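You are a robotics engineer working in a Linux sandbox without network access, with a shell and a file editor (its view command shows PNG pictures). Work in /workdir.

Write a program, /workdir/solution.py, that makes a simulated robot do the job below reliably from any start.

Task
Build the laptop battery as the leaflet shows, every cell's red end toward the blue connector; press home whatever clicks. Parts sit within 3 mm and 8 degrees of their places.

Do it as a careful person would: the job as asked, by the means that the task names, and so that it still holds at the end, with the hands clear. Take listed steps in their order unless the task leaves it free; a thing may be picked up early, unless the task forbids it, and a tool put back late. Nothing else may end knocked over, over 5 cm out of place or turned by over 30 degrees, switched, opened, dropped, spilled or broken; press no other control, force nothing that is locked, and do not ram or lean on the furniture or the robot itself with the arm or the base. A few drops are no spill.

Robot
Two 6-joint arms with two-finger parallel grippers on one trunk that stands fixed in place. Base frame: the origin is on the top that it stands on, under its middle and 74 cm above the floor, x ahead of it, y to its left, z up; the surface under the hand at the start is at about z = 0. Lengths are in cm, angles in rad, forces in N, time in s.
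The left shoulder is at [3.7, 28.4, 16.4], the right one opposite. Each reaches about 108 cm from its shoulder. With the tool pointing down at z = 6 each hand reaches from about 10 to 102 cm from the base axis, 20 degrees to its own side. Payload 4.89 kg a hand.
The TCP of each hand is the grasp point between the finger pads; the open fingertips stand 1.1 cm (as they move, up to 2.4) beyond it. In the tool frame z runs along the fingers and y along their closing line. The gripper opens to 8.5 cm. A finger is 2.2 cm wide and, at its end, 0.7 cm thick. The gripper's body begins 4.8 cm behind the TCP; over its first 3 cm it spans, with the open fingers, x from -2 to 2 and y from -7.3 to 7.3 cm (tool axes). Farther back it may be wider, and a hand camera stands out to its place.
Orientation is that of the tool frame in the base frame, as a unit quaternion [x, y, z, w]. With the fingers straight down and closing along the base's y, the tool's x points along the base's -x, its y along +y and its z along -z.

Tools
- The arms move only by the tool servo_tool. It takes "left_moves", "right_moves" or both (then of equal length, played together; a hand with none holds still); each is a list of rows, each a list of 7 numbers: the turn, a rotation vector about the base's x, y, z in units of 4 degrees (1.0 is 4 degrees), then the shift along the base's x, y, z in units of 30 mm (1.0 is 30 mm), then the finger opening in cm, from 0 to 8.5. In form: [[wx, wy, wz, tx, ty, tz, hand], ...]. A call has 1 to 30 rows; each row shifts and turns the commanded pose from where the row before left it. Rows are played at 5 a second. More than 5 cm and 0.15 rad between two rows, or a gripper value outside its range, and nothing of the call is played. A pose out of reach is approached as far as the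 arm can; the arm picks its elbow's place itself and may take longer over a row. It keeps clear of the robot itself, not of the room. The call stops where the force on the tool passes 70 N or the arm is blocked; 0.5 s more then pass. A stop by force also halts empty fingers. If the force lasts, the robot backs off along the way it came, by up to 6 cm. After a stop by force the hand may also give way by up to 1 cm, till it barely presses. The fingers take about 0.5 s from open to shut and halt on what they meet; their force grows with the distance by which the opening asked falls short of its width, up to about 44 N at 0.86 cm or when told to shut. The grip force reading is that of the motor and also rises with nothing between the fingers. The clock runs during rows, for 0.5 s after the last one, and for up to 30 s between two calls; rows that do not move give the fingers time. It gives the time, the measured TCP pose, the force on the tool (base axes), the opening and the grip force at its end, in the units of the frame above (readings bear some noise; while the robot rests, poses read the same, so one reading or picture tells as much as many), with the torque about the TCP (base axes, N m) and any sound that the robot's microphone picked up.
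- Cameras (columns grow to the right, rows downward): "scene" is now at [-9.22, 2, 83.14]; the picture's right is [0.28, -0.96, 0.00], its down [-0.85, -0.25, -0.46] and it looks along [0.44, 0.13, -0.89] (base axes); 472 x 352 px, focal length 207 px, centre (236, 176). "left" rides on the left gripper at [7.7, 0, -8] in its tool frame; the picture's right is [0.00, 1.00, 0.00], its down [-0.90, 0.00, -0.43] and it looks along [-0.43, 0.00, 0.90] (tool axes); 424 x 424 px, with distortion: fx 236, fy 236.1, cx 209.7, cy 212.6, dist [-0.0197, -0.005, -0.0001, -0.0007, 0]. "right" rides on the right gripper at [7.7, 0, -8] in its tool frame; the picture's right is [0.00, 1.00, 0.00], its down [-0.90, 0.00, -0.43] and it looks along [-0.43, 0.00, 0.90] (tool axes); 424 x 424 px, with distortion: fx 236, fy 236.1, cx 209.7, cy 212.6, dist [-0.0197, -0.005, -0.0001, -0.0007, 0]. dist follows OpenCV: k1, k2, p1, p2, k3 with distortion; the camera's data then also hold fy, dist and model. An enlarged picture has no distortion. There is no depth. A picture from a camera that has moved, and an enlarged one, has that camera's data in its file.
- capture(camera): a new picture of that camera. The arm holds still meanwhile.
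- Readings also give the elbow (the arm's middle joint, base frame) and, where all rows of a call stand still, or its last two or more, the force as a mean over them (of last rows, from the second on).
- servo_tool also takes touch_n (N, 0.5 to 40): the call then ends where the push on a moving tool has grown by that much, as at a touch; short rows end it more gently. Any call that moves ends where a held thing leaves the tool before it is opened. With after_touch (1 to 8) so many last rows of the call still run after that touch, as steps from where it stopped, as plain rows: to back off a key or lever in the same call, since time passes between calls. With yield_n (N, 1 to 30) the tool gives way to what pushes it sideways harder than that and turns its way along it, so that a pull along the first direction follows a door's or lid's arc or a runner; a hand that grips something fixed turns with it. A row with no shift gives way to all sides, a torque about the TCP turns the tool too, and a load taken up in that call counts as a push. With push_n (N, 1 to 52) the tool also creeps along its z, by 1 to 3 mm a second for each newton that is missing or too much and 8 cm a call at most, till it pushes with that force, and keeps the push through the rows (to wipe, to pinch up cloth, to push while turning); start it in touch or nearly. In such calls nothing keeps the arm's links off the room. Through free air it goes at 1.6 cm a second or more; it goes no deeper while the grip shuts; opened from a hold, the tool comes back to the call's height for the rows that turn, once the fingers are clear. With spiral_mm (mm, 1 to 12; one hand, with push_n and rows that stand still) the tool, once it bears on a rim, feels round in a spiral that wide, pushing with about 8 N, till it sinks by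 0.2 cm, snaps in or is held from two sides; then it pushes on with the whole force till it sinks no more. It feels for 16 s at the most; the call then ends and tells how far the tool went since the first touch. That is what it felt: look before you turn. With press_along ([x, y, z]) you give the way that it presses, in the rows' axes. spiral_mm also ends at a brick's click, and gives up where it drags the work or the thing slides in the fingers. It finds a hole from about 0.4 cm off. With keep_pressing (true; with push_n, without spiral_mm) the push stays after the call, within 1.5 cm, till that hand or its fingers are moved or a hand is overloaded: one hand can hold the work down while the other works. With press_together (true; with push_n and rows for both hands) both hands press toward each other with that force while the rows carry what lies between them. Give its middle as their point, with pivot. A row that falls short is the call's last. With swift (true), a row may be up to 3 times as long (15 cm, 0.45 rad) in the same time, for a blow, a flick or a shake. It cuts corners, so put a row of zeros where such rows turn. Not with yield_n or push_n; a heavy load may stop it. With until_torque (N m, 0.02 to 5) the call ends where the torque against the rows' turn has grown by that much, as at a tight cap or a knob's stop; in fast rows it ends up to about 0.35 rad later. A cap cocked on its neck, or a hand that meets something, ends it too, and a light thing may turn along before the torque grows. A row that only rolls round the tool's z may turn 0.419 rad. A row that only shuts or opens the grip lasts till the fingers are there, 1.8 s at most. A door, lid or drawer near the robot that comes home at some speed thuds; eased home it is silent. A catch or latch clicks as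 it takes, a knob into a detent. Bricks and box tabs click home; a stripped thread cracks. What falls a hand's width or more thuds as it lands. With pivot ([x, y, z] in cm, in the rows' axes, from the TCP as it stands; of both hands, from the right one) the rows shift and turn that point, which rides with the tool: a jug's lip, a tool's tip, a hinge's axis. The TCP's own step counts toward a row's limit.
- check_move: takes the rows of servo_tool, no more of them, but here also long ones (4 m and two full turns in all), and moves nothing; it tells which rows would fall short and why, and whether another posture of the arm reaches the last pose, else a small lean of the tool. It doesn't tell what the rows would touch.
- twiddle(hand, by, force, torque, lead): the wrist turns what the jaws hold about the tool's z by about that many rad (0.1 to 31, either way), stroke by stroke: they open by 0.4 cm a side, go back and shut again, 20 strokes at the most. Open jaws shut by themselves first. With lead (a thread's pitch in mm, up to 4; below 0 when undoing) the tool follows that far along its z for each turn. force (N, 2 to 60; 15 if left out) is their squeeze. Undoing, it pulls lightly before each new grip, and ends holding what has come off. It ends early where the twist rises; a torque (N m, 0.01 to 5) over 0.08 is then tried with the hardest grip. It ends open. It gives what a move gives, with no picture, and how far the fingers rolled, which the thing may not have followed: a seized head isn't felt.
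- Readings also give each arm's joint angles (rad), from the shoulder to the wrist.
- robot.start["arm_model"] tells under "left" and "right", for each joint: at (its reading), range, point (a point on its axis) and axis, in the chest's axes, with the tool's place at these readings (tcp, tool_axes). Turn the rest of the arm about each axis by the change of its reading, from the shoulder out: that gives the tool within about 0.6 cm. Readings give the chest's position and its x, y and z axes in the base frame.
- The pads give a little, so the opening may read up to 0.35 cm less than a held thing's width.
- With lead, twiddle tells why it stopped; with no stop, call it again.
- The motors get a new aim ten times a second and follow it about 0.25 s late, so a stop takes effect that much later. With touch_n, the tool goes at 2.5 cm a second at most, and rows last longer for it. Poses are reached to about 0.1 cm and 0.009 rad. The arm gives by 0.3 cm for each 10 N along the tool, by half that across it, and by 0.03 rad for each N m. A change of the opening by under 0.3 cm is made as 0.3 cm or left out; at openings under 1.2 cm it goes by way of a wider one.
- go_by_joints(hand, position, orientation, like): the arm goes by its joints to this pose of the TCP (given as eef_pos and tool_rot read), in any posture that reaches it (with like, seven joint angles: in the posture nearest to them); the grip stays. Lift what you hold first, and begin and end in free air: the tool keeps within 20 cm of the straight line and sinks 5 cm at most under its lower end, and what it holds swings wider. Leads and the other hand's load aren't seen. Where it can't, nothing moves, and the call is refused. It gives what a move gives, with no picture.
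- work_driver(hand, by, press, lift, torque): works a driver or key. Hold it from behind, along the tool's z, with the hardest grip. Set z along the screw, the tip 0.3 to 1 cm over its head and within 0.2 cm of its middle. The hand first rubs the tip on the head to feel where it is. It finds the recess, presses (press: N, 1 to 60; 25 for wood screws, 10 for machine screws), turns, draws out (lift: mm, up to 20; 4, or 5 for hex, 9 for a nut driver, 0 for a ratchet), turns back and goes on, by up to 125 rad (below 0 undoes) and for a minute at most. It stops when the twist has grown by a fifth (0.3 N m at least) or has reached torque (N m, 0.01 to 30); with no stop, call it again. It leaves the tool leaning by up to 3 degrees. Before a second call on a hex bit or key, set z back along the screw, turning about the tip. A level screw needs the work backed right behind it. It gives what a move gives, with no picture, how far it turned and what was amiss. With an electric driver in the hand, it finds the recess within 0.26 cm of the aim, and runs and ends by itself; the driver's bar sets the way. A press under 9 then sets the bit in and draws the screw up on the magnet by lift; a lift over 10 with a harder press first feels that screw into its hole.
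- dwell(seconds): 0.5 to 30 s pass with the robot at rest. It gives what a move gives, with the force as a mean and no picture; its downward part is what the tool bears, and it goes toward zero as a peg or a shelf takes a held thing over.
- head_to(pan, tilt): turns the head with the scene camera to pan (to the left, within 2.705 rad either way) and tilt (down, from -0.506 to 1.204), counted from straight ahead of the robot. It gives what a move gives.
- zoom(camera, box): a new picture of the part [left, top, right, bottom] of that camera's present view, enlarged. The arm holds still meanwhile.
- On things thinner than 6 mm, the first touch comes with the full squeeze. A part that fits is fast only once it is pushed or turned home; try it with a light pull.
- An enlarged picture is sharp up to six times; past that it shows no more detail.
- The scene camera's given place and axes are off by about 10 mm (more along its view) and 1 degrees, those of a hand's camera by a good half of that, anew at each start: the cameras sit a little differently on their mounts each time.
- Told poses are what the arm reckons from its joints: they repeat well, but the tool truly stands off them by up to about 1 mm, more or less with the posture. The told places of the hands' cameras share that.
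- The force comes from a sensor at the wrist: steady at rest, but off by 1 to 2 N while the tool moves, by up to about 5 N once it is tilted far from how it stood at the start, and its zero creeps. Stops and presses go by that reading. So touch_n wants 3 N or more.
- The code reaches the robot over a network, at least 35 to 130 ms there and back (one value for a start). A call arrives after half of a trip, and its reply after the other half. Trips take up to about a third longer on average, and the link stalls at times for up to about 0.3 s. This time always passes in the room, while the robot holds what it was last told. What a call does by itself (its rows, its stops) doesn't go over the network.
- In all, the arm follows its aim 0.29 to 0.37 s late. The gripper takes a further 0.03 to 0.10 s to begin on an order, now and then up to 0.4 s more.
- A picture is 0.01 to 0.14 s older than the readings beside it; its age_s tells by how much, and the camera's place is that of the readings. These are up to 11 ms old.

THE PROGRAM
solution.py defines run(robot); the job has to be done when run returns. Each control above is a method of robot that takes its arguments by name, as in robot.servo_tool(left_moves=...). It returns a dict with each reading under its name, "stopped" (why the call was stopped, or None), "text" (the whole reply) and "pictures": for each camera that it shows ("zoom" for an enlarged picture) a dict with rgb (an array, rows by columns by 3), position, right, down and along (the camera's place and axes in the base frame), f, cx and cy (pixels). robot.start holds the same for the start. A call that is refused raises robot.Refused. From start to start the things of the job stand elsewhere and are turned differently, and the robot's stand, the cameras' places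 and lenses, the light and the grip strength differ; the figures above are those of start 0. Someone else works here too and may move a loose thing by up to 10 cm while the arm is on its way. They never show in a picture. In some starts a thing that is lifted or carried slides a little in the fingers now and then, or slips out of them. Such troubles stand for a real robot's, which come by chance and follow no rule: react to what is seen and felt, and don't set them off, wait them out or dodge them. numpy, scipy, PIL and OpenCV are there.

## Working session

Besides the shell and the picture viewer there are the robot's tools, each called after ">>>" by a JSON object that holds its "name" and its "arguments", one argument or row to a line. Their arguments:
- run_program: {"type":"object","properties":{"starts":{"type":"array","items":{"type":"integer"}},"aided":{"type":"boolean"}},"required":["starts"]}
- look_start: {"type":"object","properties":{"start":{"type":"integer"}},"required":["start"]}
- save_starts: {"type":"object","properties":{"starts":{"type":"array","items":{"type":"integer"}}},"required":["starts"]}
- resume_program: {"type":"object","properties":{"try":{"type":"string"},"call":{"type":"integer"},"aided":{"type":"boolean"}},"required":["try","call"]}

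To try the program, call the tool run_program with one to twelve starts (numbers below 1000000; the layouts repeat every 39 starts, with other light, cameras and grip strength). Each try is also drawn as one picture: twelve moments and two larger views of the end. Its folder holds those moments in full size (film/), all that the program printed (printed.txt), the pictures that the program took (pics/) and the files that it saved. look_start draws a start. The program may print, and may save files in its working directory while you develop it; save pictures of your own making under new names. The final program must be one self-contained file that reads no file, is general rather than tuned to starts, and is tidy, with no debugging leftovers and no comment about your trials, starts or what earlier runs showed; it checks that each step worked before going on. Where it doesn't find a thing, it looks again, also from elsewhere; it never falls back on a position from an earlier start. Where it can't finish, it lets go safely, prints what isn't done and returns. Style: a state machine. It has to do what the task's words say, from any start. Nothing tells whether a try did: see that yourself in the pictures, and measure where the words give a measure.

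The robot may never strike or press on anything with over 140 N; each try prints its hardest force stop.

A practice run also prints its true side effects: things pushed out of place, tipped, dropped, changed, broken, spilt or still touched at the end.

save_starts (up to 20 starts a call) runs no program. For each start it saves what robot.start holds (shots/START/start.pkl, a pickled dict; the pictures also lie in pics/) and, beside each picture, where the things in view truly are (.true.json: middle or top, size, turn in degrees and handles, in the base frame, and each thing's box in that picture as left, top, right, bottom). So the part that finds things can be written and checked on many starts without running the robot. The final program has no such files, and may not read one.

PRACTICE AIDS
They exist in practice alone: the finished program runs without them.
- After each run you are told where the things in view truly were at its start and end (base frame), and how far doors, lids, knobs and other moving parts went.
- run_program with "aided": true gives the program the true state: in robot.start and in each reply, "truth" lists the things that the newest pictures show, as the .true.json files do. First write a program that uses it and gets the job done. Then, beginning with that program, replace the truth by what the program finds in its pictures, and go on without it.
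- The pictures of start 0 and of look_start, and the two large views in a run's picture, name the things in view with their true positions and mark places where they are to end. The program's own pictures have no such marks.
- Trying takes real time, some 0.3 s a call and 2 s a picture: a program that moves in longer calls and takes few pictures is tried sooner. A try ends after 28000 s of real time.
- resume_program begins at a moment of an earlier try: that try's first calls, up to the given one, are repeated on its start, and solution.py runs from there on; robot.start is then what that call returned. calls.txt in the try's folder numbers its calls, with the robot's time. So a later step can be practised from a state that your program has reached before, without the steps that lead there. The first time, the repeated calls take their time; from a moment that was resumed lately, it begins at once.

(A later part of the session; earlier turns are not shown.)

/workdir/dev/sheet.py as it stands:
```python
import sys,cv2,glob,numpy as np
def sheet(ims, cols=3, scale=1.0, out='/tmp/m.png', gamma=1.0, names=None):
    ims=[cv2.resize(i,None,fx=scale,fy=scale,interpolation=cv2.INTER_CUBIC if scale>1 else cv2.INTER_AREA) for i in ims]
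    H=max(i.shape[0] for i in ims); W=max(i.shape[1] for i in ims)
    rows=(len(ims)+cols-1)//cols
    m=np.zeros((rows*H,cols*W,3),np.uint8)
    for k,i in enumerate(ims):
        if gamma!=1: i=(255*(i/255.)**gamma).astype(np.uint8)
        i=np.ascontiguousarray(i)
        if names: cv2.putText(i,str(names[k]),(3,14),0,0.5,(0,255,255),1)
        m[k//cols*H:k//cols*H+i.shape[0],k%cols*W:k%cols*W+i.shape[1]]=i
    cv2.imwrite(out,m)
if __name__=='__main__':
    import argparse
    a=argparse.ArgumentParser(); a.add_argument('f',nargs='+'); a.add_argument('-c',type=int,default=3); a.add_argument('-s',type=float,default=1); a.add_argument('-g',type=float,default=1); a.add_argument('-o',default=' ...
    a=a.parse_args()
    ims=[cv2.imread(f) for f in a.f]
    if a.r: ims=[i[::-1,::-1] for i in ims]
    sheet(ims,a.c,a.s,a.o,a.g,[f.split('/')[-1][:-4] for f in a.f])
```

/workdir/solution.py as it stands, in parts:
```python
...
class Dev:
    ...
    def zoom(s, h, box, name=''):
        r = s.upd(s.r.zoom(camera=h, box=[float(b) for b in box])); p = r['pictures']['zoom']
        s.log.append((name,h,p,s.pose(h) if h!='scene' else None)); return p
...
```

>>> {"name": "run_program", "arguments": {
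  "starts": [0],
  "aided": true
}}

```text
start 0: the program ran to its end; ended at 60 s after 32 calls; force stops 0; side effects: none; picture: runs/008_start0/film.png
truly, at the start (base frame, cm): green battery cell middle [22.8, 23.7, 1.9], turned 90.0 degrees; green battery cell middle [42.9, 32.9, 1.9], turned 113.0 degrees; green battery cell middle [28.2, 23.7, 1.9], turned -90.0 degrees; green battery cell middle [22.6, 34.4, 2.1], turned -61.0 degrees; green battery cell middle [33.6, 23.7, 1.9], turned -90.0 degrees; protection board middle [21.8, 5.5, 2.0], turned -90.0 degrees; cell clamp middle [31.5, -12.5, 2.0], turned -82.0 degrees; cell clamp middle [31.5, -17.7, 2.0], turned -100.0 degrees; cell clamp middle [31.5, -22.9, 2.0], turned -86.0 degrees; connector block middle [42.4, -8.7, 1.6], turned 77.0 degrees; thermal fuse middle [42.3, -28.1, 1.4], turned -35.0 degrees; upper battery shell middle [39.5, 5.5, 1.8], turned -90.0 degrees; battery leaflet middle [56.2, 3.6, 13.3], turned -91.0 degrees; lower battery shell middle [29.8, 5.5, 2.2], turned -90.0 degrees; grey job board middle [30.3, 5.5, 1.0], turned -90.0 degrees; orange cloth middle [28.8, -53.1, 1.7], its own corners [[26.4, -49.2, 0.1], [21.1, -56.9, 0.3], [31.8, -61.6, 0.1], [39.6, -44.0, 0.1]], 29% lying open
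truly, at the end (base frame, cm): green battery cell middle [26.5, 47.6, 0.9], turned -158.0 degrees; green battery cell middle [22.8, 23.7, 1.9], turned 90.0 degrees; green battery cell middle [42.9, 32.9, 1.9], turned 113.0 degrees; green battery cell middle [28.2, 23.7, 1.9], turned -90.0 degrees; green battery cell middle [33.6, 23.7, 1.9], turned -90.0 degrees; protection board middle [21.8, 5.5, 2.0], turned -90.0 degrees; cell clamp middle [31.5, -12.5, 2.0], turned -82.0 degrees; cell clamp middle [31.5, -22.9, 2.0], turned -86.0 degrees; connector block middle [42.4, -8.7, 1.6], turned 77.0 degrees; upper battery shell middle [39.5, 5.5, 1.8], turned -90.0 degrees; lower battery shell middle [29.8, 5.5, 2.2], turned -90.0 degrees; grey job board middle [30.3, 5.5, 1.0], turned -90.0 degrees; battery leaflet middle [56.2, 3.6, 13.3], turned -91.0 degrees
0, -0.5, 0.1] w 8.52 stop None t 2.7
 [30.  5. 20.] [ 0.04 -0.03 -0.02] [ 0.11 -0.11  0.  ] [0.2, -0.6, 0.2] 5.9
dn [30.  5. 12.] [ 0.01 -0.02  0.02] [-0.11  0.    0.  ] [-0.2, -0.2, -0.3] 7.4
dn [30.   5.  11.7] [0.01 0.   0.05] [-0.11  0.    0.  ] [-0.8, 0.4, 0.1] 8.8
dn [30.   5.  11.4] [ 0.02 -0.01  0.04] [-0.11  0.    0.  ] [-0.4, 0.2, -0.4] 10.2
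dn [30.   5.  11.1] [0.01 0.   0.01] [-0.11  0.    0.  ] [-0.5, 0.3, 0.5] 11.5
dn [30.   5.  10.8] [ 0.   -0.03  0.02] [-0.11  0.    0.  ] [-0.7, 0.7, 0.3] 12.9
dn [30.   5.  10.5] [ 0.01 -0.02  0.03] [-0.11  0.    0.  ] [0.0, 0.5, 0.4] 14.2
dn [30.   5.  10.2] [ 0.   -0.02  0.03] [-0.11  0.    0.  ] [-1.0, -0.3, 0.0] 15.6
dn [30.   5.   9.9] [0.01 0.01 0.01] [-0.11  0.    0.  ] [-0.6, 0.0, 0.2] 17.0
dn [30.   5.   9.6] [ 0.    0.01 -0.03] [-0.11  0.    0.  ] [-0.8, -0.1, 0.1] 18.3
dn [30.   5.   9.3] [0.01 0.   0.03] [-0.11  0.    0.  ] [-1.2, 0.1, 0.5] 19.7
up [30.  5. 12.] [0.04 0.01 0.03] [-0.11  0.    0.  ] [-0.8, 0.9, -0.2] 21.0
dn6 [30.  5.  9.] [0.02 0.04 0.02] [-0.11  0.    0.  ] [-0.8, 0.8, 0.3] 23.4
up [30.  5. 12.] [0.02 0.   0.07] [-0.11  0.    0.  ] [-0.8, -0.1, -0.3] 24.8
dn6 [30.  5.  9.] [ 0.02 -0.01  0.04] [-0.11  0.    0.  ] [0.3, 0.0, 0.4] 27.2
up [30.  5. 12.] [0.04 0.03 0.07] [-0.11  0.    0.  ] [-1.6, 0.0, 0.2] 28.6
dn6 [30.  5.  9.] [0.06 0.04 0.05] [-0.11  0.    0.  ] [-0.9, 0.2, 0.3] 30.9
up [30.  5. 12.] [0.05 0.04 0.06] [-0.11  0.    0.  ] [-0.5, -0.6, -0.1] 32.3
dn6 [30.  5.  9.] [0.04 0.02 0.03] [-0.11  0.    0.  ] [0.0, -0.3, 0.1] 34.7
up [30.  5. 12.] [0.02 0.01 0.06] [-0.11  0.    0.  ] [-0.6, -0.5, -0.3] 36.0
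touch [30.  5.  9.] [0.   0.   0.08] [-0.11  0.    0.  ] [0.1, 0.5, 0.3] 38.4
up [30.  5. 12.] [ 0.02 -0.01  0.04] [-0.11  0.    0.  ] [-0.7, -0.2, -0.2] 39.8
touch [30.  5.  9.] [0.02 0.   0.01] [-0.11  0.    0.  ] [0.1, 0.0, 0.5] 42.1
up [30.  5. 12.] [0.05 0.03 0.04] [-0.11  0.    0.  ] [-1.2, 0.4, -0.4] 43.6
touch [30.  5.  9.] [0.05 0.02 0.03] [-0.11  0.    0.  ] [-0.4, 0.1, 0.3] 46.0
away [ 30. -15.  12.] [-0.02  0.03  0.05] [-0.04  0.11 -0.12] [-0.9, 0.7, -0.3] 48.4
back [30.  5. 12.] [ 0.06  0.02 -0.03] [ 0.    0.23 -0.11] [-0.7, 0.0, -0.2] 50.7
away [ 30. -15.  12.] [0.02 0.03 0.03] [-0.11 -0.04 -0.23] [-0.7, 1.2, 0.3] 53.1
back [30.  5. 12.] [0.07 0.01 0.05] [-0.11  0.11 -0.11] [0.4, -0.2, 1.1] 55.5
away [ 30. -15.  12.] [0.01 0.02 0.  ] [-0.07 -0.15 -0.12] [-0.6, 0.1, 0.0] 57.8
back [30.  5. 12.] [ 0.   -0.01 -0.01] [ 0.   -0.11  0.23] [-0.2, -0.5, -0.7] 60.2
```

```bash
cd /workdir; head -16 runs/008_start0/printed.txt
```

```text
move left [35 45 30] -> [35.   44.94 30.01] angerr 0.26 F [0.0, -0.5, 0.1] w 8.52 stop None t 2.7
 [30.  5. 20.] [ 0.04 -0.03 -0.02] [ 0.11 -0.11  0.  ] [0.2, -0.6, 0.2] 5.9
dn [30.  5. 12.] [ 0.01 -0.02  0.02] [-0.11  0.    0.  ] [-0.2, -0.2, -0.3] 7.4
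dn [30.   5.  11.7] [0.01 0.   0.05] [-0.11  0.    0.  ] [-0.8, 0.4, 0.1] 8.8
dn [30.   5.  11.4] [ 0.02 -0.01  0.04] [-0.11  0.    0.  ] [-0.4, 0.2, -0.4] 10.2
dn [30.   5.  11.1] [0.01 0.   0.01] [-0.11  0.    0.  ] [-0.5, 0.3, 0.5] 11.5
dn [30.   5.  10.8] [ 0.   -0.03  0.02] [-0.11  0.    0.  ] [-0.7, 0.7, 0.3] 12.9
dn [30.   5.  10.5] [ 0.01 -0.02  0.03] [-0.11  0.    0.  ] [0.0, 0.5, 0.4] 14.2
dn [30.   5.  10.2] [ 0.   -0.02  0.03] [-0.11  0.    0.  ] [-1.0, -0.3, 0.0] 15.6
dn [30.   5.   9.9] [0.01 0.01 0.01] [-0.11  0.    0.  ] [-0.6, 0.0, 0.2] 17.0
dn [30.   5.   9.6] [ 0.    0.01 -0.03] [-0.11  0.    0.  ] [-0.8, -0.1, 0.1] 18.3
dn [30.   5.   9.3] [0.01 0.   0.03] [-0.11  0.    0.  ] [-1.2, 0.1, 0.5] 19.7
up [30.  5. 12.] [0.04 0.01 0.03] [-0.11  0.    0.  ] [-0.8, 0.9, -0.2] 21.0
dn6 [30.  5.  9.] [0.02 0.04 0.02] [-0.11  0.    0.  ] [-0.8, 0.8, 0.3] 23.4
up [30.  5. 12.] [0.02 0.   0.07] [-0.11  0.    0.  ] [-0.8, -0.1, -0.3] 24.8
dn6 [30.  5.  9.] [ 0.02 -0.01  0.04] [-0.11  0.    0.  ] [0.3, 0.0, 0.4] 27.2
```

```bash
cd /workdir/dev; cat > calib1.py <<'EOF'
import pickle,numpy as np,cv2,sys
from scipy.optimize import least_squares
from scipy.spatial.transform import Rotation as Rot
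np.set_printoptions(precision=3,suppress=True,linewidth=200)
L=pickle.load(open('/workdir/runs/005_start0/log.pkl','rb'))+pickle.load(open('/workdir/runs/004_start0/log.pkl','rb'))
obs=[]
def cam(p):
    R=np.array([p['right'],p['down'],p['along']]).T
    return np.array(p['position']),R
X=np.array([[29.8+a,5.5+b,1.2] for a in(-1.32,0.88) for b in (5.1,-1.6,-8.35)])
for name,h,p,pose in L:
    if h!='right' or 'dist' in p: continue
    im=p['rgb'].astype(np.float32); red=im[...,0]-(im[...,1]+im[...,2])/2
    n,lab,st,ce=cv2.connectedComponentsWithStats((red>35).astype(np.uint8))
    c,R=cam(p)
    for i in range(1,n):
        if not 20<st[i,4]: continue
        m=cv2.dilate((lab==i).astype(np.uint8),np.ones((5,5)))>0
        w=np.clip(red-8,0,None)*m; ys,xs=np.mgrid[:424,:424]
        u=np.array([(w*xs).sum(),(w*ys).sum()])/w.sum()
        d=np.array([(u[0]-p['cx'])/p['f'],(u[1]-p['cy'])/p['f'],1]); ray=R@d; s=(1.2-c[2])/ray[2]; P=c+ray*s
        area=st[i,4]*(s/p['f'])**2/abs(ray[2])
        k=np.argmin(np.linalg.norm(X-P,axis=1))
        if np.linalg.norm(X[k]-P)<1.2 and 0.2<area<0.35: obs.append((k,u,p,c,R,area,name))
def res(x):
    dt=x[:3]; dR=Rot.from_rotvec(x[3:6]).as_matrix(); P=x[6:24].reshape(6,3); out=[]
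    for k,u,p,c,R,a,_ in obs:
        q=(R@dR).T@(P[k]-(c+R@dt))
        out+=list((np.array([q[0]/q[2]*p['f']*x[24]+p['cx'],q[1]/q[2]*p['f']*x[24]+p['cy']])-u)*q[2]/p['f'])
    return np.array(out+list(dt*0.01)+[(x[24]-1)*W])
for W in (0.01,100):
    s=least_squares(res,np.r_[np.zeros(6),X.ravel(),1],loss='soft_l1',f_scale=0.03)
    if __name__=='__main__': print(s.x[:3],np.degrees(s.x[3:6]),s.x[24],s.cost); print(s.x[6:24].reshape(6,3)-[29.8,5.5,0])
r=res(s.x)[:-4].reshape(-1,2)
DT=s.x[:3]; DR=Rot.from_rotvec(s.x[3:6]).as_matrix(); CR=s.x[6:24].reshape(6,3)
if __name__=='__main__':
  print(len(obs),np.sqrt((r**2).mean()))
  for o,e in zip(obs,r):
    if o[6]!='cal': print(o[6],o[0],round(o[5],3),e)
  for name,h,p,pose in L[::3]:
    c,R=cam(p); print(name,pose[0],c-pose[0]-pose[1]@[7.7,0,-8])
EOF
python3 calib1.py
```

```text
[0.575 0.311 0.309] [ 0.148 -0.083  0.127] 0.9997376660045452 0.015336814550322608
[[-1.335  5.23   1.234]
 [-1.332 -1.627  1.239]
 [-1.329 -8.49   1.215]
 [ 0.863  5.228  1.252]
 [ 0.867 -1.628  1.229]
 [ 0.877 -8.489  1.226]]
[0.575 0.311 0.303] [ 0.147 -0.083  0.127] 0.9999998556622226 0.01533700387587971
[[-1.335  5.23   1.234]
 [-1.332 -1.627  1.239]
 [-1.329 -8.49   1.215]
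 [ 0.863  5.228  1.252]
 [ 0.867 -1.628  1.229]
 [ 0.877 -8.489  1.226]]
74 0.015637355991939998
endob 2 0.23 [0.01  0.007]
endob 5 0.229 [0.014 0.005]
endob45 2 0.234 [-0.034 -0.011]
endob45 5 0.243 [-0.037 -0.002]
endob90 5 0.243 [-0.001  0.016]
endob90 2 0.236 [0.004 0.01 ]
midob45 1 0.227 [-0.016 -0.012]
midob45 4 0.242 [-0.017 -0.021]
midob45 3 0.254 [-0.017 -0.014]
midob 1 0.216 [-0.008 -0.006]
protection board 1 0.27 [ 0.001 -0.016]
protection board 0 0.278 [-0.003 -0.025]
protection board 3 0.216 [ 0.007 -0.056]
shell-3.5 2 0.244 [ 0.023 -0.018]
shell-3.5 5 0.231 [ 0.024 -0.009]
shell2.5 1 0.235 [ 0.014 -0.001]
shell2.5 4 0.237 [0.01  0.003]
shell8.5 0 0.232 [-0.008 -0.002]
shell8.5 3 0.237 [-0.009 -0.003]
end 2 0.223 [-0.001 -0.008]
end 5 0.23 [-0.001  0.001]
cal [27.15  4.09 15.64] [-0.036  0.104 -0.055]
cal [31.59  5.87 15.61] [ 0.     0.073 -0.083]
cal [27.99  2.11 15.71] [-0.02   0.1   -0.051]
endob [26.27 -4.35 11.54] [-0.026  0.089 -0.034]
midob45 [27.31  1.54 11.43] [-0.037  0.081 -0.027]
contact plate [21.13 -8.25 11.09] [-0.025  0.079 -0.049]
cell clamp [ 22.81 -23.51  10.34] [-0.039  0.116 -0.057]
thermal fuse [ 41.04 -29.95   9.32] [-0.022  0.103 -0.027]
connector block [37.71 -8.69 12.56] [-0.022  0.095 -0.018]
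l [35.01 34.94 29.93] [-0.03  -0.005  0.03 ]
shell [33.31  5.49 16.51] [ 0.007  0.089 -0.072]
shell8.5 [33.28  8.47 10.46] [-0.017  0.084 -0.05 ]
```

```bash
cd /workdir/dev; cat > meas.py <<'EOF'
from calib1 import *
from scipy.ndimage import map_coordinates, gaussian_filter1d
PIC={}
for name,h,p,pose in L:
    if h=='right': PIC.setdefault(name,[]).append(p)
def proj(p,P):
    c,R=cam(p); q=(np.asarray(P)-(c+R@DT))@(R@DR)
    return np.stack([q[...,0]/q[...,2]*p['f']+p['cx'],q[...,1]/q[...,2]*p['f']+p['cy']],-1)
O=np.array([29.8,5.5,1.03])
def W(P):
    P=np.asarray(P,float); return O+np.stack([P[...,1],-P[...,0],P[...,2]],-1)
def prof(name,a,b,i=0,thr=2.5,side=(0,0,0)):
    p=PIC[name][i]; a=np.array(a,float); b=np.array(b,float); n=int(np.linalg.norm(b-a)/0.005)
    P=a+(b-a)*np.linspace(0,1,n)[:,None]; g=p['rgb'].astype(float).mean(2)
    v=0
    for s in np.linspace(-1,1,7):
        u=proj(p,W(P+s*np.array(side))); v=v+map_coordinates(g,[u[:,1],u[:,0]],order=1)/7
    d=gaussian_filter1d(v,3,order=1)*6; k=np.argmax(abs(b-a))
    print(name,a,b,':',' '.join('%.2f(%+d)'%(P[j,k],d[j]) for j in range(1,n-1) if abs(d[j])>thr and abs(d[j])>=abs(d[j-1]) and abs(d[j])>abs(d[j+1])))
if __name__=='__main__':
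    s=(0,0.02,0); t=(0.1,0,0)
    prof('end',[7.5,-0.23,1],[12.8,-0.23,1],side=s)
    prof('end',[9.8,1.1,1],[12.8,1.1,1],side=s)
    prof('end',[9.8,-1.6,0.5],[12.8,-1.6,0.5],side=s)
    prof('end',[9.8,-1.3,1],[12.8,-1.3,1],side=s)
    prof('end',[9.8,1.85,1],[12.8,1.85,1],side=s)
    prof('end',[10.8,-2.9,0.4],[10.8,2.9,0.4],side=t)
    prof('end',[10.3,-2.9,1],[10.3,2.9,1],side=(.03,0,0))
    prof('shell2.5',[3.3,-3.3,1],[3.3,3.3,1],side=t)
    prof('shell2.5',[0,-0.23,1],[4,-0.23,1],side=s)
    prof('shell2.5',[3,2.35,1],[6.9,2.35,1],side=s)
    prof('shell8.5',[-6.9,-0.23,1],[0,-0.23,1],side=s)
    prof('shell8.5',[-6.9,2.35,1],[0,2.35,1],side=s)
    prof('shell14.5',[-13,-0.23,1],[-6,-0.23,1],side=s)
    prof('shell14.5',[-13,2,0.6],[-11,2,0.6],side=s)
    prof('shell14.5',[-11.2,-3.8,0.6],[-11.2,3.8,0.6],side=t)
    prof('shell14.5',[-9,-3.3,1],[-9,3.3,1],side=t)
    print('heights')
    prof('midob',[3.3,-2.8,-0.5],[3.3,-2.8,1.6],side=t)
    prof('midob',[0.3,-0.38,-0.1],[0.3,-0.38,1.6],side=t)
    prof('midob',[0.9,-0.37,0.8],[0.9,-0.37,2.6],side=(.02,0,0))
    prof('midob',[1.05,-0.23,1.8],[1.05,-0.23,2.8],side=(.02,0,0))
EOF
python3 meas.py
```

```text
end [ 7.5  -0.23  1.  ] [12.8  -0.23  1.  ] : 7.59(-25) 7.65(+23) 7.75(-31) 7.86(+30) 7.92(+6) 8.04(-32) 8.14(+18) 8.22(+5) 8.29(+5) 8.43(+4) 8.51(+2) 9.00(-34) 9.09(-6) 9.13(+19) 9.17(+4) 9.24(+3) 9.44(-13) 9.53(+32) 9.63(-39) 9.73(+5) 9.86(+3) 9.92(+4) 10.00(+3) 10.20(-3) 10.23(+2) 10.30(-20) 10.33(+32) 10.74(-2) 11.05(-24) 11.09(+11) 11.16(+3) 11.22(-3) 11.30(+3) 11.49(+2) 11.56(-6) 11.62(-5) 11.69(-16) 11.79(+43) 11.94(-11) 11.98(+37) 12.03(+5) 12.08(+4) 12.15(+4) 12.21(+3) 12.28(+3) 12.42(+3) 12.49(-129)
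end [9.8 1.1 1. ] [12.8  1.1  1. ] : 10.30(-15) 10.33(+22) 11.06(-21) 11.09(+13) 11.14(+3) 11.50(-4) 11.69(-11) 11.79(+33) 11.94(-14) 11.98(+26) 12.03(+5) 12.09(+5) 12.16(+3) 12.21(+2) 12.49(-101)
end [ 9.8 -1.6  0.5] [12.8 -1.6  0.5] : 10.18(-2) 10.32(-24) 10.36(+41) 10.84(+2) 11.12(-31) 11.16(+9) 11.21(+4) 11.47(+2) 11.56(-2) 11.62(-3) 11.68(-2) 11.75(-23) 11.85(+41) 12.01(-20) 12.05(+44) 12.12(+7) 12.27(+53) 12.43(+3) 12.57(-197)
end [ 9.8 -1.3  1. ] [12.8 -1.3  1. ] : 9.85(-3) 9.90(+26) 9.99(-36) 10.10(+17) 10.61(-2) 10.89(-3) 11.05(+3) 11.14(-3) 11.18(-3) 11.23(-2) 11.30(-24) 11.36(+17) 11.48(+31) 11.57(-36) 11.69(-22) 11.74(+7) 11.79(+42) 11.95(-23) 11.99(+46) 12.06(+8) 12.20(+54) 12.49(-197)
end [9.8  1.85 1.  ] [12.8   1.85  1.  ] : 9.89(+25) 9.98(-26) 10.07(+6) 10.35(+2) 10.50(+6) 10.55(+2) 10.97(-21) 11.01(+11) 11.12(+2) 11.34(+2) 11.46(+18) 11.56(-32) 11.60(+2) 11.69(-14) 11.79(+34) 11.94(-15) 11.98(+32) 12.04(+7) 12.11(+7) 12.20(+67) 12.32(+2) 12.50(-182)
end [10.8 -2.9  0.4] [10.8  2.9  0.4] : -2.74(+81) -2.67(-43) -2.60(-5) -2.53(+32) -2.04(+2) -1.76(-10) -1.72(+20) -1.46(-46) -1.40(+30) -0.51(-2) -0.38(-12) -0.34(+19) 1.59(-19) 1.63(+7) 2.60(-24) 2.70(+32) 2.87(-15)
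end [10.3 -2.9  1. ] [10.3  2.9  1. ] : -2.65(+82) -2.57(-44) -2.51(-4) -2.45(+33) -2.38(+3) -2.16(+18) -2.06(-37) -1.94(-16) -1.86(+27) -1.65(-7) -1.57(-2) -1.44(-2) -1.42(-2) -1.36(+13) -1.17(-13) -1.07(+31) -0.98(-55) -0.93(+35) -0.80(+11) -0.71(-39) -0.61(-5) -0.57(+23) -0.34(-12) -0.18(+2) 1.14(-3) 1.57(+3) 1.70(+2) 1.80(-20) 1.84(+16) 1.96(+18) 2.05(-18) 2.21(+3) 2.42(+2) 2.52(-26) 2.57(+3) 2.63(+34) 2.78(-13) 2.82(+20)
shell2.5 [ 3.3 -3.3  1. ] [3.3 3.3 1. ] : -2.78(-48) -2.73(+4) -2.59(-46) -2.54(+4) -2.48(+46) -2.38(-42) -2.26(-13) -2.17(+39) -2.12(-2) -1.71(+2) -1.62(+2) -0.38(-23) -0.29(+28) -0.19(-32) -0.11(-3) -0.07(+23) 0.01(+3) 1.74(-32) 1.80(+14) 1.85(-2) 1.91(+26) 2.01(-33) 2.09(+27) 2.14(-14) 2.51(-29) 2.56(+2) 2.61(+38) 2.77(-8) 2.81(+33) 2.95(+3)
shell2.5 [ 0.   -0.23  1.  ] [ 4.   -0.23  1.  ] : 0.28(+3) 0.43(-5) 0.59(-11) 0.63(+20) 0.72(-3) 0.78(-30) 0.85(+25) 0.94(-30) 1.04(+33) 1.10(+4) 1.22(-33) 1.29(+20) 1.38(+4) 1.41(+4) 1.47(+4) 1.56(+4) 1.85(+2) 2.15(-31) 2.25(+14) 2.49(-3) 2.57(-9) 2.69(+32) 2.90(+2) 3.23(-2) 3.36(-2) 3.41(+2) 3.55(+2) 3.59(-2) 3.76(-3) 3.94(-3) 3.98(+2)
shell2.5 [3.   2.35 1.  ] [6.9  2.35 1.  ] : 3.23(-3) 3.72(+2) 4.08(-2) 4.44(-2) 4.57(+3) 4.62(-3) 4.92(-24) 4.97(+2) 5.02(+19) 5.14(+22) 5.24(-32) 5.32(+7) 5.43(+2) 5.71(+4) 5.78(-2) 5.94(+2) 6.30(-49)
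shell8.5 [-6.9  -0.23  1.  ] [ 0.   -0.23  1.  ] : -6.77(-2) -6.73(+2) -6.39(-3) -6.34(-11) -6.31(+16) -6.16(-22) -6.11(+18) -6.02(-24) -5.90(+27) -5.72(-32) -5.59(+22) -5.52(+4) -5.46(+3) -5.37(+4) -5.13(+2) -5.00(-3) -4.73(-34) -4.63(-8) -4.58(+24) -4.43(-3) -4.29(-14) -4.19(+35) -4.15(-4) -4.04(+2) -3.90(-2) -3.79(+2) -3.40(-2) -2.84(-2) -1.58(-3) -1.53(+3) -1.48(-3) -1.43(+2) -0.84(+2) -0.58(+3)
shell8.5 [-6.9   2.35  1.  ] [0.   2.35 1.  ] : -6.85(+4) -6.78(+3) -6.10(-2) -6.04(+2) -4.98(+2) -4.87(+3) -4.82(-3) -4.23(-2) -3.87(-2) -3.73(+3) -3.55(-2) -3.36(-2) -3.30(+2) -3.23(-3) -3.03(-4) -2.98(+3) -2.73(-3) -2.63(+3) -2.54(+3) -2.42(+3) -1.98(-2) -1.82(-2) -1.63(+3) -1.59(-2) -0.85(+2) -0.75(-2) -0.22(-3) -0.16(+2)
shell14.5 [-13.    -0.23   1.  ] [-6.   -0.23  1.  ] : -12.96(-2) -12.84(-3) -12.75(-3) -12.51(-3) -12.40(-5) -12.33(-5) -12.24(-29) -12.20(+12) -12.14(-3) -12.05(-40) -11.94(+20) -11.80(-6) -11.71(+33) -11.61(-32) -11.50(-14) -11.43(+25) -11.17(-12) -11.08(+31) -10.55(-2) -10.49(+2) -10.06(-2) -9.61(-2) -9.29(-3) -8.74(+3) -8.67(+3) -8.62(-3) -8.50(+2) -8.44(-2) -8.15(-3) -8.02(-3) -7.97(+2) -7.83(+3) -7.45(+2) -7.21(+2) -7.00(+3) -6.49(-3) -6.43(-2) -6.39(-4) -6.34(-3) -6.28(-5) -6.21(-16) -6.02(+14)
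shell14.5 [-13.    2.    0.6] [-11.    2.    0.6] : -12.92(+3) -12.77(-2) -12.73(-2) -12.63(-3) -12.58(-4) -12.51(-63) -12.40(-10) -12.30(-20) -12.26(+14) -12.10(-36) -12.00(+21) -11.89(+2) -11.84(-10) -11.75(+31) -11.65(-28) -11.54(-15) -11.48(+26) -11.20(-12) -11.10(+36)
shell14.5 [-11.2  -3.8   0.6] [-11.2   3.8   0.6] : -3.78(+50) -3.63(-4) -3.62(-4) -3.56(+66) -3.06(-71) -2.99(-4) -2.93(-4) -2.85(-30) -2.81(+7) -2.66(-47) -2.60(+4) -2.53(+18) -2.44(-2) -2.33(-3) -2.22(+11) -1.76(+2) -1.56(+2) -0.41(-12) -0.35(-3) -0.20(-5) -0.08(+9) -0.02(+3) 1.78(-13) 1.90(-2) 2.04(-16) 2.11(+32) 2.17(-12) 2.56(-33) 2.66(+40) 2.83(-17) 2.87(+25) 3.08(+77) 3.16(+2) 3.22(+2) 3.32(+3) 3.39(+2) 3.59(-88)
shell14.5 [-9.  -3.3  1. ] [-9.   3.3  1. ] : -2.95(-2) -2.84(-3) -2.78(-51) -2.74(+7) -2.59(-48) -2.54(+8) -2.49(+41) -2.38(-38) -2.26(-15) -2.17(+36) -1.67(+3) -1.10(-2) -0.39(-22) -0.29(+27) -0.19(-33) -0.07(+21) 1.75(-35) 1.80(+16) 1.91(+27) 2.01(-34) 2.09(+39) 2.13(-17) 2.52(-39) 2.61(+44) 2.77(-15) 2.81(+43) 2.85(-3)
heights
midob [ 3.3 -2.8 -0.5] [ 3.3 -2.8  1.6] : -0.40(+106) -0.18(-4) -0.01(-39) 0.06(-16) 0.18(+9) 0.23(-15) 0.99(+32) 1.04(-8) 1.18(-9) 1.30(+9) 1.41(-4)
midob [ 0.3  -0.38 -0.1 ] [ 0.3  -0.38  1.6 ] : 0.19(-24) 0.97(+27) 1.17(+3) 1.26(-5)
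midob [ 0.9  -0.37  0.8 ] [ 0.9  -0.37  2.6 ] : 0.86(+2) 0.96(+22) 1.00(-21) 1.31(+3) 1.66(-2) 2.02(+29) 2.07(-25) 2.31(+4) 2.36(+2) 2.43(-5) 2.48(-12) 2.53(+30)
midob [ 1.05 -0.23  1.8 ] [ 1.05 -0.23  2.8 ] : 1.91(+31) 1.96(-24) 2.22(+3) 2.34(-9) 2.43(+28) 2.60(+6) 2.67(-39)
```

```bash
cd /workdir/dev && cat > base2.py <<'EOF'
import numpy as np, cv2, pickle, time
from scipy.spatial.transform import Rotation as Rot
np.set_printoptions(precision=2,suppress=True,linewidth=200)
DOWN = np.array([[-1.,0,0],[0,1,0],[0,0,-1]])
def Rz(d): return Rot.from_euler('z', d, degrees=True).as_matrix()
def Ry(d): return Rot.from_euler('y', d, degrees=True).as_matrix()
def Rx(d): return Rot.from_euler('x', d, degrees=True).as_matrix()
CAM_T = np.array([7.7,0,-8.])
CAM_R = np.array([[0,1,0],[-0.9024,0,-0.431],[-0.431,0,0.9024]]).T
LOG=[]
class Arm:
    def __init__(s, robot, h, e=(0,0,0)):
        s.r=robot; s.h=h; s.e=np.array(e); s.read(robot.start); s.cp,s.cR=s.p,s.R; s.g=min(8.5,s.w); s.truth=[]
    def read(s,r):
        h=s.h; s.p=np.array(r[h+'_eef_pos'])+s.e; s.R=Rot.from_quat(r[h+'_tool_rot']).as_matrix(); s.w=r[h+'_gripper_width']; s.F=np.array(r[h+'_wrist_force']); s.last=r
    def extra(s):
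        return [l for l in s.last['text'].split('\n') if not l.startswith(('t:','left','right','chest','head'))]
    def show(s,tag):
        print(tag,s.p,'dR',np.degrees(Rot.from_matrix(s.R@s.cR.T).as_rotvec()),'F',s.F,'w',s.w,'gf',s.last[s.h+'_grip_force'],s.extra(),flush=True)
    def go(s,*wps,tag=None,still=0,**kw):
        rows=[]
        for wp in wps:
            p=np.array(wp.get('p',s.cp),float); R=wp.get('R',s.cR); g0=s.g; s.g=wp.get('g',s.g)
            d=p-s.cp; w=Rot.from_matrix(R@s.cR.T).as_rotvec()
            n=max(wp.get('n',1),int(np.ceil(max(np.linalg.norm(d)/wp.get('step',4),np.linalg.norm(w)/.13))))
            rows+=[[float(x) for x in list(np.degrees(w)/4/n)+list(d/3/n)+[s.g]]]*n
            s.cp,s.cR=p,R
        rows+=[[0,0,0,0,0,0,s.g]]*still
        for i in range(0,len(rows),30):
            r=s.r.servo_tool(**{s.h+'_moves':rows[i:i+30]},**kw); s.read(r)
            if r['stopped']: break
        if tag: s.show(tag)
        if r['stopped'] or 'push_n' in kw: s.cp=s.p
        return r
    def zoom_at(s,pt,size,name=''):
        c=(s.R@CAM_R).T@(np.array(pt)-(s.p+s.R@CAM_T)); u=np.array([209.7+236*c[0]/c[2],212.6+236*c[1]/c[2]])
        half=236*size/2/c[2]; u=np.clip(u,half,424-half)
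        r=s.r.zoom(camera=s.h,box=[float(x) for x in (u[0]-half,u[1]-half,u[0]+half,u[1]+half)])
        LOG.append((name,s.h,r['pictures']['zoom'],(s.p,s.R,s.w))); s.truth=r.get('truth',[]); return r['pictures']['zoom']
    def tell(s,*names):
        for t in s.truth:
            if any(n in t['name'] for n in names) and np.linalg.norm(np.array(t['centre'])[:2]-s.p[:2])<9: print('   T',t['name'],t['centre'],t.get('yaw'),t.get('tilt'),t.get('foot_top_z'))
def save(): pickle.dump(LOG,open('log.pkl','wb'))
O=np.array([29.8,5.5,1.03])
def W(u,v,h): return O+[v,-u,h]
UP=np.array([0,0,1.])
EOF
cat > e6.py <<'EOF'
def run(robot):
    l=Arm(robot,'left'); a=Arm(robot,'right',(-0.025,0.095,-0.045))
    l.go(dict(p=[35,50,30],R=DOWN))
    a.go(dict(p=[37,-18,20],R=DOWN),dict(p=[37,-18,5]))
    for g in (0,1.8,3.5,5.6,8.5):
        a.go(dict(p=[37,-18,4.2]),dict(g=g,n=3),tag='above')
        a.go(dict(p=[37,-18,1.5],step=0.1),touch_n=4,tag='touch')
    a.go(dict(p=[37,-18,10]))
    for i,(y,u) in enumerate(zip((-12,-15.8,-19.6,-23.4),(-11.30,-4.44,2.42,9.285))):
        a.go(dict(p=[23.3,y,9],g=1.6),dict(p=[23.3,y,2.1+2.4],step=1.5),still=2)
        if i==0: a.zoom_at(a.p-1.5*UP,8,'pre')
        a.go(dict(g=0),still=2,tag='grip')
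        a.go(dict(p=[23.3,y,9],step=1.5),dict(p=W(u,-0.23,6.5)),dict(p=W(u,-0.23,1.5+1.1+2.4),step=1),still=2,tag='hover')
        a.zoom_at(a.p-3*UP,8,'hover'); a.tell('plate','lower')
        a.go(dict(p=W(u,-0.23,0+1.1+2.4),step=0.1),touch_n=5,tag='insert')
        a.zoom_at(a.p-3*UP,8,'in'); a.tell('plate','lower')
        if i<2: a.go(dict(n=6),push_n=15,tag='push')
        a.go(dict(g=0.8),still=2)
        a.go(dict(p=a.p+5*UP,step=1),tag='up')
        a.zoom_at(W(u,0,1),8,'after'); a.tell('plate','lower')
    save()
EOF
cat base2.py e6.py > ../solution.py
```

```text
(no output)
```

>>> {"name": "run_program", "arguments": {
  "starts": [0],
  "aided": true
}}

```text
start 0: the program ran to its end; ended at 101 s after 52 calls; force stops 0; side effects: none; picture: runs/009_start0/film.png
truly, at the start (base frame, cm): green battery cell middle [22.8, 23.7, 1.9], turned 90.0 degrees; green battery cell middle [42.9, 32.9, 1.9], turned 113.0 degrees; green battery cell middle [28.2, 23.7, 1.9], turned -90.0 degrees; green battery cell middle [22.6, 34.4, 2.1], turned -61.0 degrees; green battery cell middle [33.6, 23.7, 1.9], turned -90.0 degrees; protection board middle [21.8, 5.5, 2.0], turned -90.0 degrees; cell clamp middle [31.5, -12.5, 2.0], turned -82.0 degrees; cell clamp middle [31.5, -17.7, 2.0], turned -100.0 degrees; cell clamp middle [31.5, -22.9, 2.0], turned -86.0 degrees; connector block middle [42.4, -8.7, 1.6], turned 77.0 degrees; thermal fuse middle [42.3, -28.1, 1.4], turned -35.0 degrees; upper battery shell middle [39.5, 5.5, 1.8], turned -90.0 degrees; battery leaflet middle [56.2, 3.6, 13.3], turned -91.0 degrees; lower battery shell middle [29.8, 5.5, 2.2], turned -90.0 degrees; grey job board middle [30.3, 5.5, 1.0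], turned -90.0 degrees; orange cloth middle [28.8, -53.1, 1.7], its own corners [[26.4, -49.2, 0.1], [21.1, -56.9, 0.3], [31.8, -61.6, 0.1], [39.6, -44.0, 0.1]], 29% lying open
truly, at the end (base frame, cm): contact plate middle [29.7, 9.6, 1.9], turned -90.0 degrees; contact plate middle [29.7, 5.8, 1.9], turned -91.0 degrees; contact plate middle [29.9, 4.1, 1.1], turned 121.0 degrees; green battery cell middle [23.3, 76.0, 0.9], turned 179.0 degrees; green battery cell middle [48.8, 57.8, 1.9], turned 113.0 degrees; green battery cell middle [34.7, 49.1, 1.9], turned -91.0 degrees; green battery cell middle [29.9, 60.3, 2.0], turned -63.0 degrees; green battery cell middle [40.0, 49.1, 1.9], turned -90.0 degrees; protection board middle [28.2, 31.0, 2.0], turned -90.0 degrees; cell clamp middle [37.9, 13.1, 2.0], turned -82.0 degrees; cell clamp middle [37.9, 8.0, 2.0], turned -99.0 degrees; cell clamp middle [37.8, 2.7, 2.0], turned -91.0 degrees; connector block middle [48.9, 15.9, 1.6], turned -104.0 degrees; upper battery shell middle [45.7, 30.9, 1.8], turned -90.0 degrees; battery leaflet middle [60.4, 4.6, 13.3], turned -90.0 degrees; lower battery shell middle [36.1, 30.9, 2.2], turned -90.0 degrees
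.6, 3.4] -90.0 1 [2.5, 4.3]
insert [29.55 16.77  4.72] dR [ 0.11 -0.11  0.  ] F [-0.2  0.4  0.4] w 0.19 gf 38.2 ["stopped in row 15 (right hand): the force on the tool changed by as much as was asked; the commanded pose now lies on the row's line, as far along as the tool got"]
   T contact plate [29.6, 16.6, 2.1] -90.0 0 [1.2, 3.0]
push [29.55 16.81  4.72] dR [ 0.23 -0.11  0.  ] F [-3.7 -1.6 15.5] w 0.19 gf 37.8 []
up [29.57 16.7   9.07] dR [ 0.   -0.11  0.  ] F [-0.2  0.6  0.5] w 0.79 gf 0.1 []
   T contact plate [29.6, 16.6, 2.1] -90.0 0 [1.2, 3.0]
grip [ 23.34 -15.74   3.85] dR [ 0.23 -0.23  0.  ] F [-1.6  4.2  1.3] w 1.39 gf 43.6 []
hover [29.61  9.84  5.13] dR [ 0.11  0.11 -0.11] F [-4.2 -7.5 -6. ] w 1.39 gf 44.0 []
   T contact plate [29.6, 9.7, 3.1] -90.0 1 [2.2, 4.0]
insert [29.59  9.88  3.94] dR [ 0.11  0.11 -0.11] F [-3.6 -7.8  0.4] w 1.39 gf 44.1 ["stopped in row 13 (right hand): the force on the tool changed by as much as was asked; the commanded pose now lies on the row's line, as far along as the tool got"]
   T contact plate [29.6, 9.7, 1.9] -90.0 0 [1.0, 2.8]
push [29.59  9.88  3.93] dR [ 0.    0.23 -0.23] F [ -5.5 -10.7  15.6] w 1.39 gf 43.9 []
up [29.71 10.16  8.34] dR [ 0.11  0.23 -0.23] F [  1.4   6.4 -11.6] w 1.39 gf 26.4 []
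   T contact plate [29.7, 10.1, 6.2] -90.0 6 [5.3, 7.2]
grip [ 23.29 -19.64   3.94] dR [-0.23 -0.11 -0.23] F [-0.8  0.   0.6] w 0.0 gf 35.6 []
hover [29.55  3.08  5.46] dR [-0.11  0.   -0.23] F [-0.8  0.1  0.9] w 0.0 gf 35.7 []
   T contact plate [29.7, 5.8, 1.9] -90.0 0 [1.0, 2.8]
   T contact plate [29.9, 4.1, 1.1] 121.0 90 [1.0, 1.3]
insert [29.55  3.06  4.29] dR [-0.23  0.   -0.23] F [-0.8  0.3  1.1] w 0.0 gf 35.8 ["stopped in row 15 (right hand): the force on the tool changed by as much as was asked; the commanded pose now lies on the row's line, as far along as the tool got"]
   T contact plate [29.7, 5.8, 1.9] -90.0 0 [1.0, 2.8]
   T contact plate [29.9, 4.1, 1.1] 128.0 90 [1.0, 1.3]
up [29.54  3.08  9.36] dR [-0.11 -0.11 -0.23] F [-0.8  0.1 -0.2] w 0.79 gf 0.0 []
   T contact plate [29.7, 5.8, 1.9] -91.0 0 [1.0, 2.8]
   T contact plate [29.9, 4.1, 1.1] 121.0 90 [1.0, 1.3]
grip [ 23.3  -23.39   4.5 ] dR [-0.23 -0.11 -0.23] F [-1.   0.  -0.6] w 0.0 gf 35.7 []
hover [29.58 -3.75  6.08] dR [-0.11 -0.11 -0.23] F [-0.9  0.2 -0.1] w 0.0 gf 35.0 []
insert [29.59 -3.77  4.58] dR [-0.11 -0.11 -0.23] F [-0.2 -0.5  0.2] w 0.0 gf 35.8 []
up [29.57 -3.77  9.55] dR [-0.11 -0.11 -0.23] F [-0.6 -0.6  0.1] w 0.79 gf 0.1 []
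```

```bash
cd /workdir; head -24 runs/009_start0/printed.txt | cut -c1-330;  f=($(ls runs/009_start0/pics/*zoom.png)); python3 dev/sheet.py ${f[@]:0:4} ${f[@]:10:2} -g 0.7 -r -s 1
```

```text
above [ 37.   -17.96   4.24] dR [ 0.   -0.11  0.  ] F [-0.7 -0.3 -1. ] w 0.0 gf 32.6 []
touch [ 37.   -17.96   3.39] dR [ 0.   -0.11  0.  ] F [-0.6  0.8  0.1] w 0.0 gf 33.3 ["stopped in row 12 (right hand): the force on the tool changed by as much as was asked; the commanded pose now lies on the row's line, as far along as the tool got"]
above [ 36.98 -18.09   4.16] dR [ 0.   -0.11  0.  ] F [-0.8  0.4 -0.3] w 1.8 gf 0.1 []
touch [ 37.02 -18.05   3.42] dR [ 0.   -0.11  0.  ] F [ 0.4 -0.1  0.7] w 1.8 gf 0.2 ["stopped in row 11 (right hand): the force on the tool changed by as much as was asked; the commanded pose now lies on the row's line, as far along as the tool got"]
above [ 36.95 -17.96   4.21] dR [ 0.   -0.11  0.  ] F [ 0.1  0.4 -0.4] w 3.48 gf 0.0 []
touch [ 37.02 -17.96   3.29] dR [ 0.   -0.11  0.  ] F [-0.6 -0.1  1.1] w 3.48 gf 0.0 ["stopped in row 12 (right hand): the force on the tool changed by as much as was asked; the commanded pose now lies on the row's line, as far along as the tool got"]
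above [ 36.95 -18.05   4.22] dR [ 0.   -0.11  0.  ] F [-0.1  1.  -0.8] w 5.59 gf 0.1 []
touch [ 36.98 -18.05   2.96] dR [ 0.   -0.11  0.  ] F [-0.4  0.5  0.2] w 5.59 gf 0.1 ["stopped in row 15 (right hand): the force on the tool changed by as much as was asked; the commanded pose now lies on the row's line, as far along as the tool got"]
above [ 36.95 -17.94   4.2 ] dR [ 0.   -0.11  0.  ] F [-0.7  0.5 -0.2] w 8.47 gf 0.1 []
touch [ 36.98 -17.91   2.1 ] dR [ 0.   -0.11  0.  ] F [-0.2 -0.1  1.4] w 8.47 gf 0.1 ["stopped in row 24 (right hand): the force on the tool changed by as much as was asked; the commanded pose now lies on the row's line, as far along as the tool got"]
grip [ 23.3  -11.98   4.5 ] dR [ 0.34 -0.11  0.  ] F [-0.5  4.5  0.2] w 0.19 gf 38.0 []
hover [29.53 16.73  6.08] dR [ 0.11 -0.11  0.  ] F [-0.9  0.  -0.5] w 0.19 gf 37.5 []
   T contact plate [29.6, 16.6, 3.4] -90.0 1 [2.5, 4.3]
insert [29.55 16.77  4.72] dR [ 0.11 -0.11  0.  ] F [-0.2  0.4  0.4] w 0.19 gf 38.2 ["stopped in row 15 (right hand): the force on the tool changed by as much as was asked; the commanded pose now lies on the row's line, as far along as the tool got"]
   T contact plate [29.6, 16.6, 2.1] -90.0 0 [1.2, 3.0]
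push [29.55 16.81  4.72] dR [ 0.23 -0.11  0.  ] F [-3.7 -1.6 15.5] w 0.19 gf 37.8 []
up [29.57 16.7   9.07] dR [ 0.   -0.11  0.  ] F [-0.2  0.6  0.5] w 0.79 gf 0.1 []
   T contact plate [29.6, 16.6, 2.1] -90.0 0 [1.2, 3.0]
grip [ 23.34 -15.74   3.85] dR [ 0.23 -0.23  0.  ] F [-1.6  4.2  1.3] w 1.39 gf 43.6 []
hover [29.61  9.84  5.13] dR [ 0.11  0.11 -0.11] F [-4.2 -7.5 -6. ] w 1.39 gf 44.0 []
   T contact plate [29.6, 9.7, 3.1] -90.0 1 [2.2, 4.0]
insert [29.59  9.88  3.94] dR [ 0.11  0.11 -0.11] F [-3.6 -7.8  0.4] w 1.39 gf 44.1 ["stopped in row 13 (right hand): the force on the tool changed by as much as was asked; the commanded pose now lies on the row's line, as far along as the tool got"]
   T contact plate [29.6, 9.7, 1.9] -90.0 0 [1.0, 2.8]
push [29.59  9.88  3.93] dR [ 0.    0.23 -0.23] F [ -5.5 -10.7  15.6] w 1.39 gf 43.9 []
```

View /tmp/m.png

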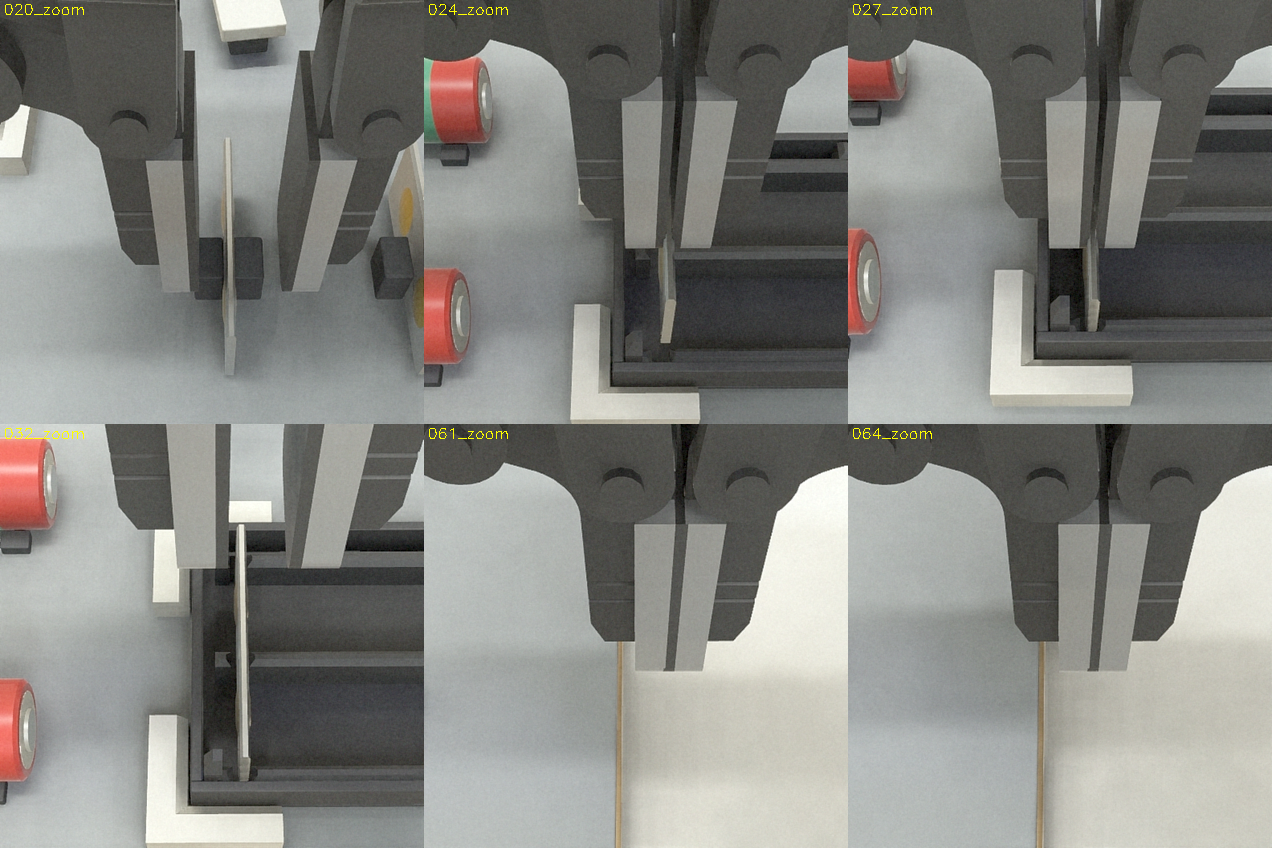

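```bash
cd /workdir/dev && python3 - <<'EOF'
s=open('base2.py').read()
s=s.replace("    def zoom_at(","""    def at(s,*wps,tag=None):
        s.go(*wps,still=1)
        p,R=s.cp,s.cR
        for k in range(3):
            if np.linalg.norm(s.p-p)<0.13 and np.linalg.norm(Rot.from_matrix(s.R@R.T).as_rotvec())<0.012: break
            s.cp,s.cR=s.p,s.R; s.go(dict(p=p,R=R),still=1)
        if tag: s.show(tag)
    def zoom_at(""")
s=s.replace("s.last[s.h+'_grip_force'],s.extra()","s.last[s.h+'_grip_force'],[x[:22]+'..'+x[-30:] if x.startswith('stopped in') and 'as much as was asked' in x else x for x in s.extra()]")
open('base2.py','w').write(s)
EOF
cat > e7.py <<'EOF'
def run(robot):
    l=Arm(robot,'left',(-0.02,-0.01,0.03)); a=Arm(robot,'right',(-0.025,0.095,-0.045))
    l.at(dict(p=[35,40,30],R=DOWN))
    a.at(dict(p=[35,-5,20],R=DOWN,g=1.8))
    Rl=Rz(-90)@Ry(-64.5)@DOWN
    l.at(dict(p=np.array([35,22,21])-Rl@CAM_T,R=Rl),tag='l')
    l.zoom_at(a.p+UP*1,9,'side'); l.zoom_at(a.p+UP*10,28,'side')
    a.at(dict(R=Rz(90)@DOWN))
    l.zoom_at(a.p+UP*1,9,'front'); l.zoom_at(a.p+UP*10,28,'front')
    a.at(dict(g=5.6,n=3)); l.zoom_at(a.p+UP*3,14,'front')
    a.at(dict(g=8.5,n=3)); l.zoom_at(a.p+UP*3,14,'front')
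    l.at(dict(p=[35,50,30],R=DOWN))
    a.at(dict(p=[30,-12,12],R=DOWN))
    for i,(y,u) in enumerate(zip((-12,-15.8,-19.6,-23.4),(-11.30,-4.44,2.42,9.285))):
        a.at(dict(p=[23.3,y,8],g=1.6)); a.go(dict(p=[23.3,y,2.1+2.4],step=1.5),still=2)
        a.go(dict(g=0),still=2)
        a.at(dict(p=[23.3,y,8],step=1.5),dict(p=W(u,-0.23,7)),dict(p=W(u,-0.23,1.5+1.1+2.4),step=1))
        a.go(dict(p=W(u,-0.23,0+1.1+2.4),step=0.1),touch_n=8,tag='insert')
        a.go(dict(g=0.7),still=2)
        a.go(dict(p=a.p+4*UP,step=1))
        a.zoom_at(W(u,0,1),8,'after'); a.tell('plate','lower')
    save()
EOF
cat base2.py e7.py > ../solution.py
```

```text
(no output)
```

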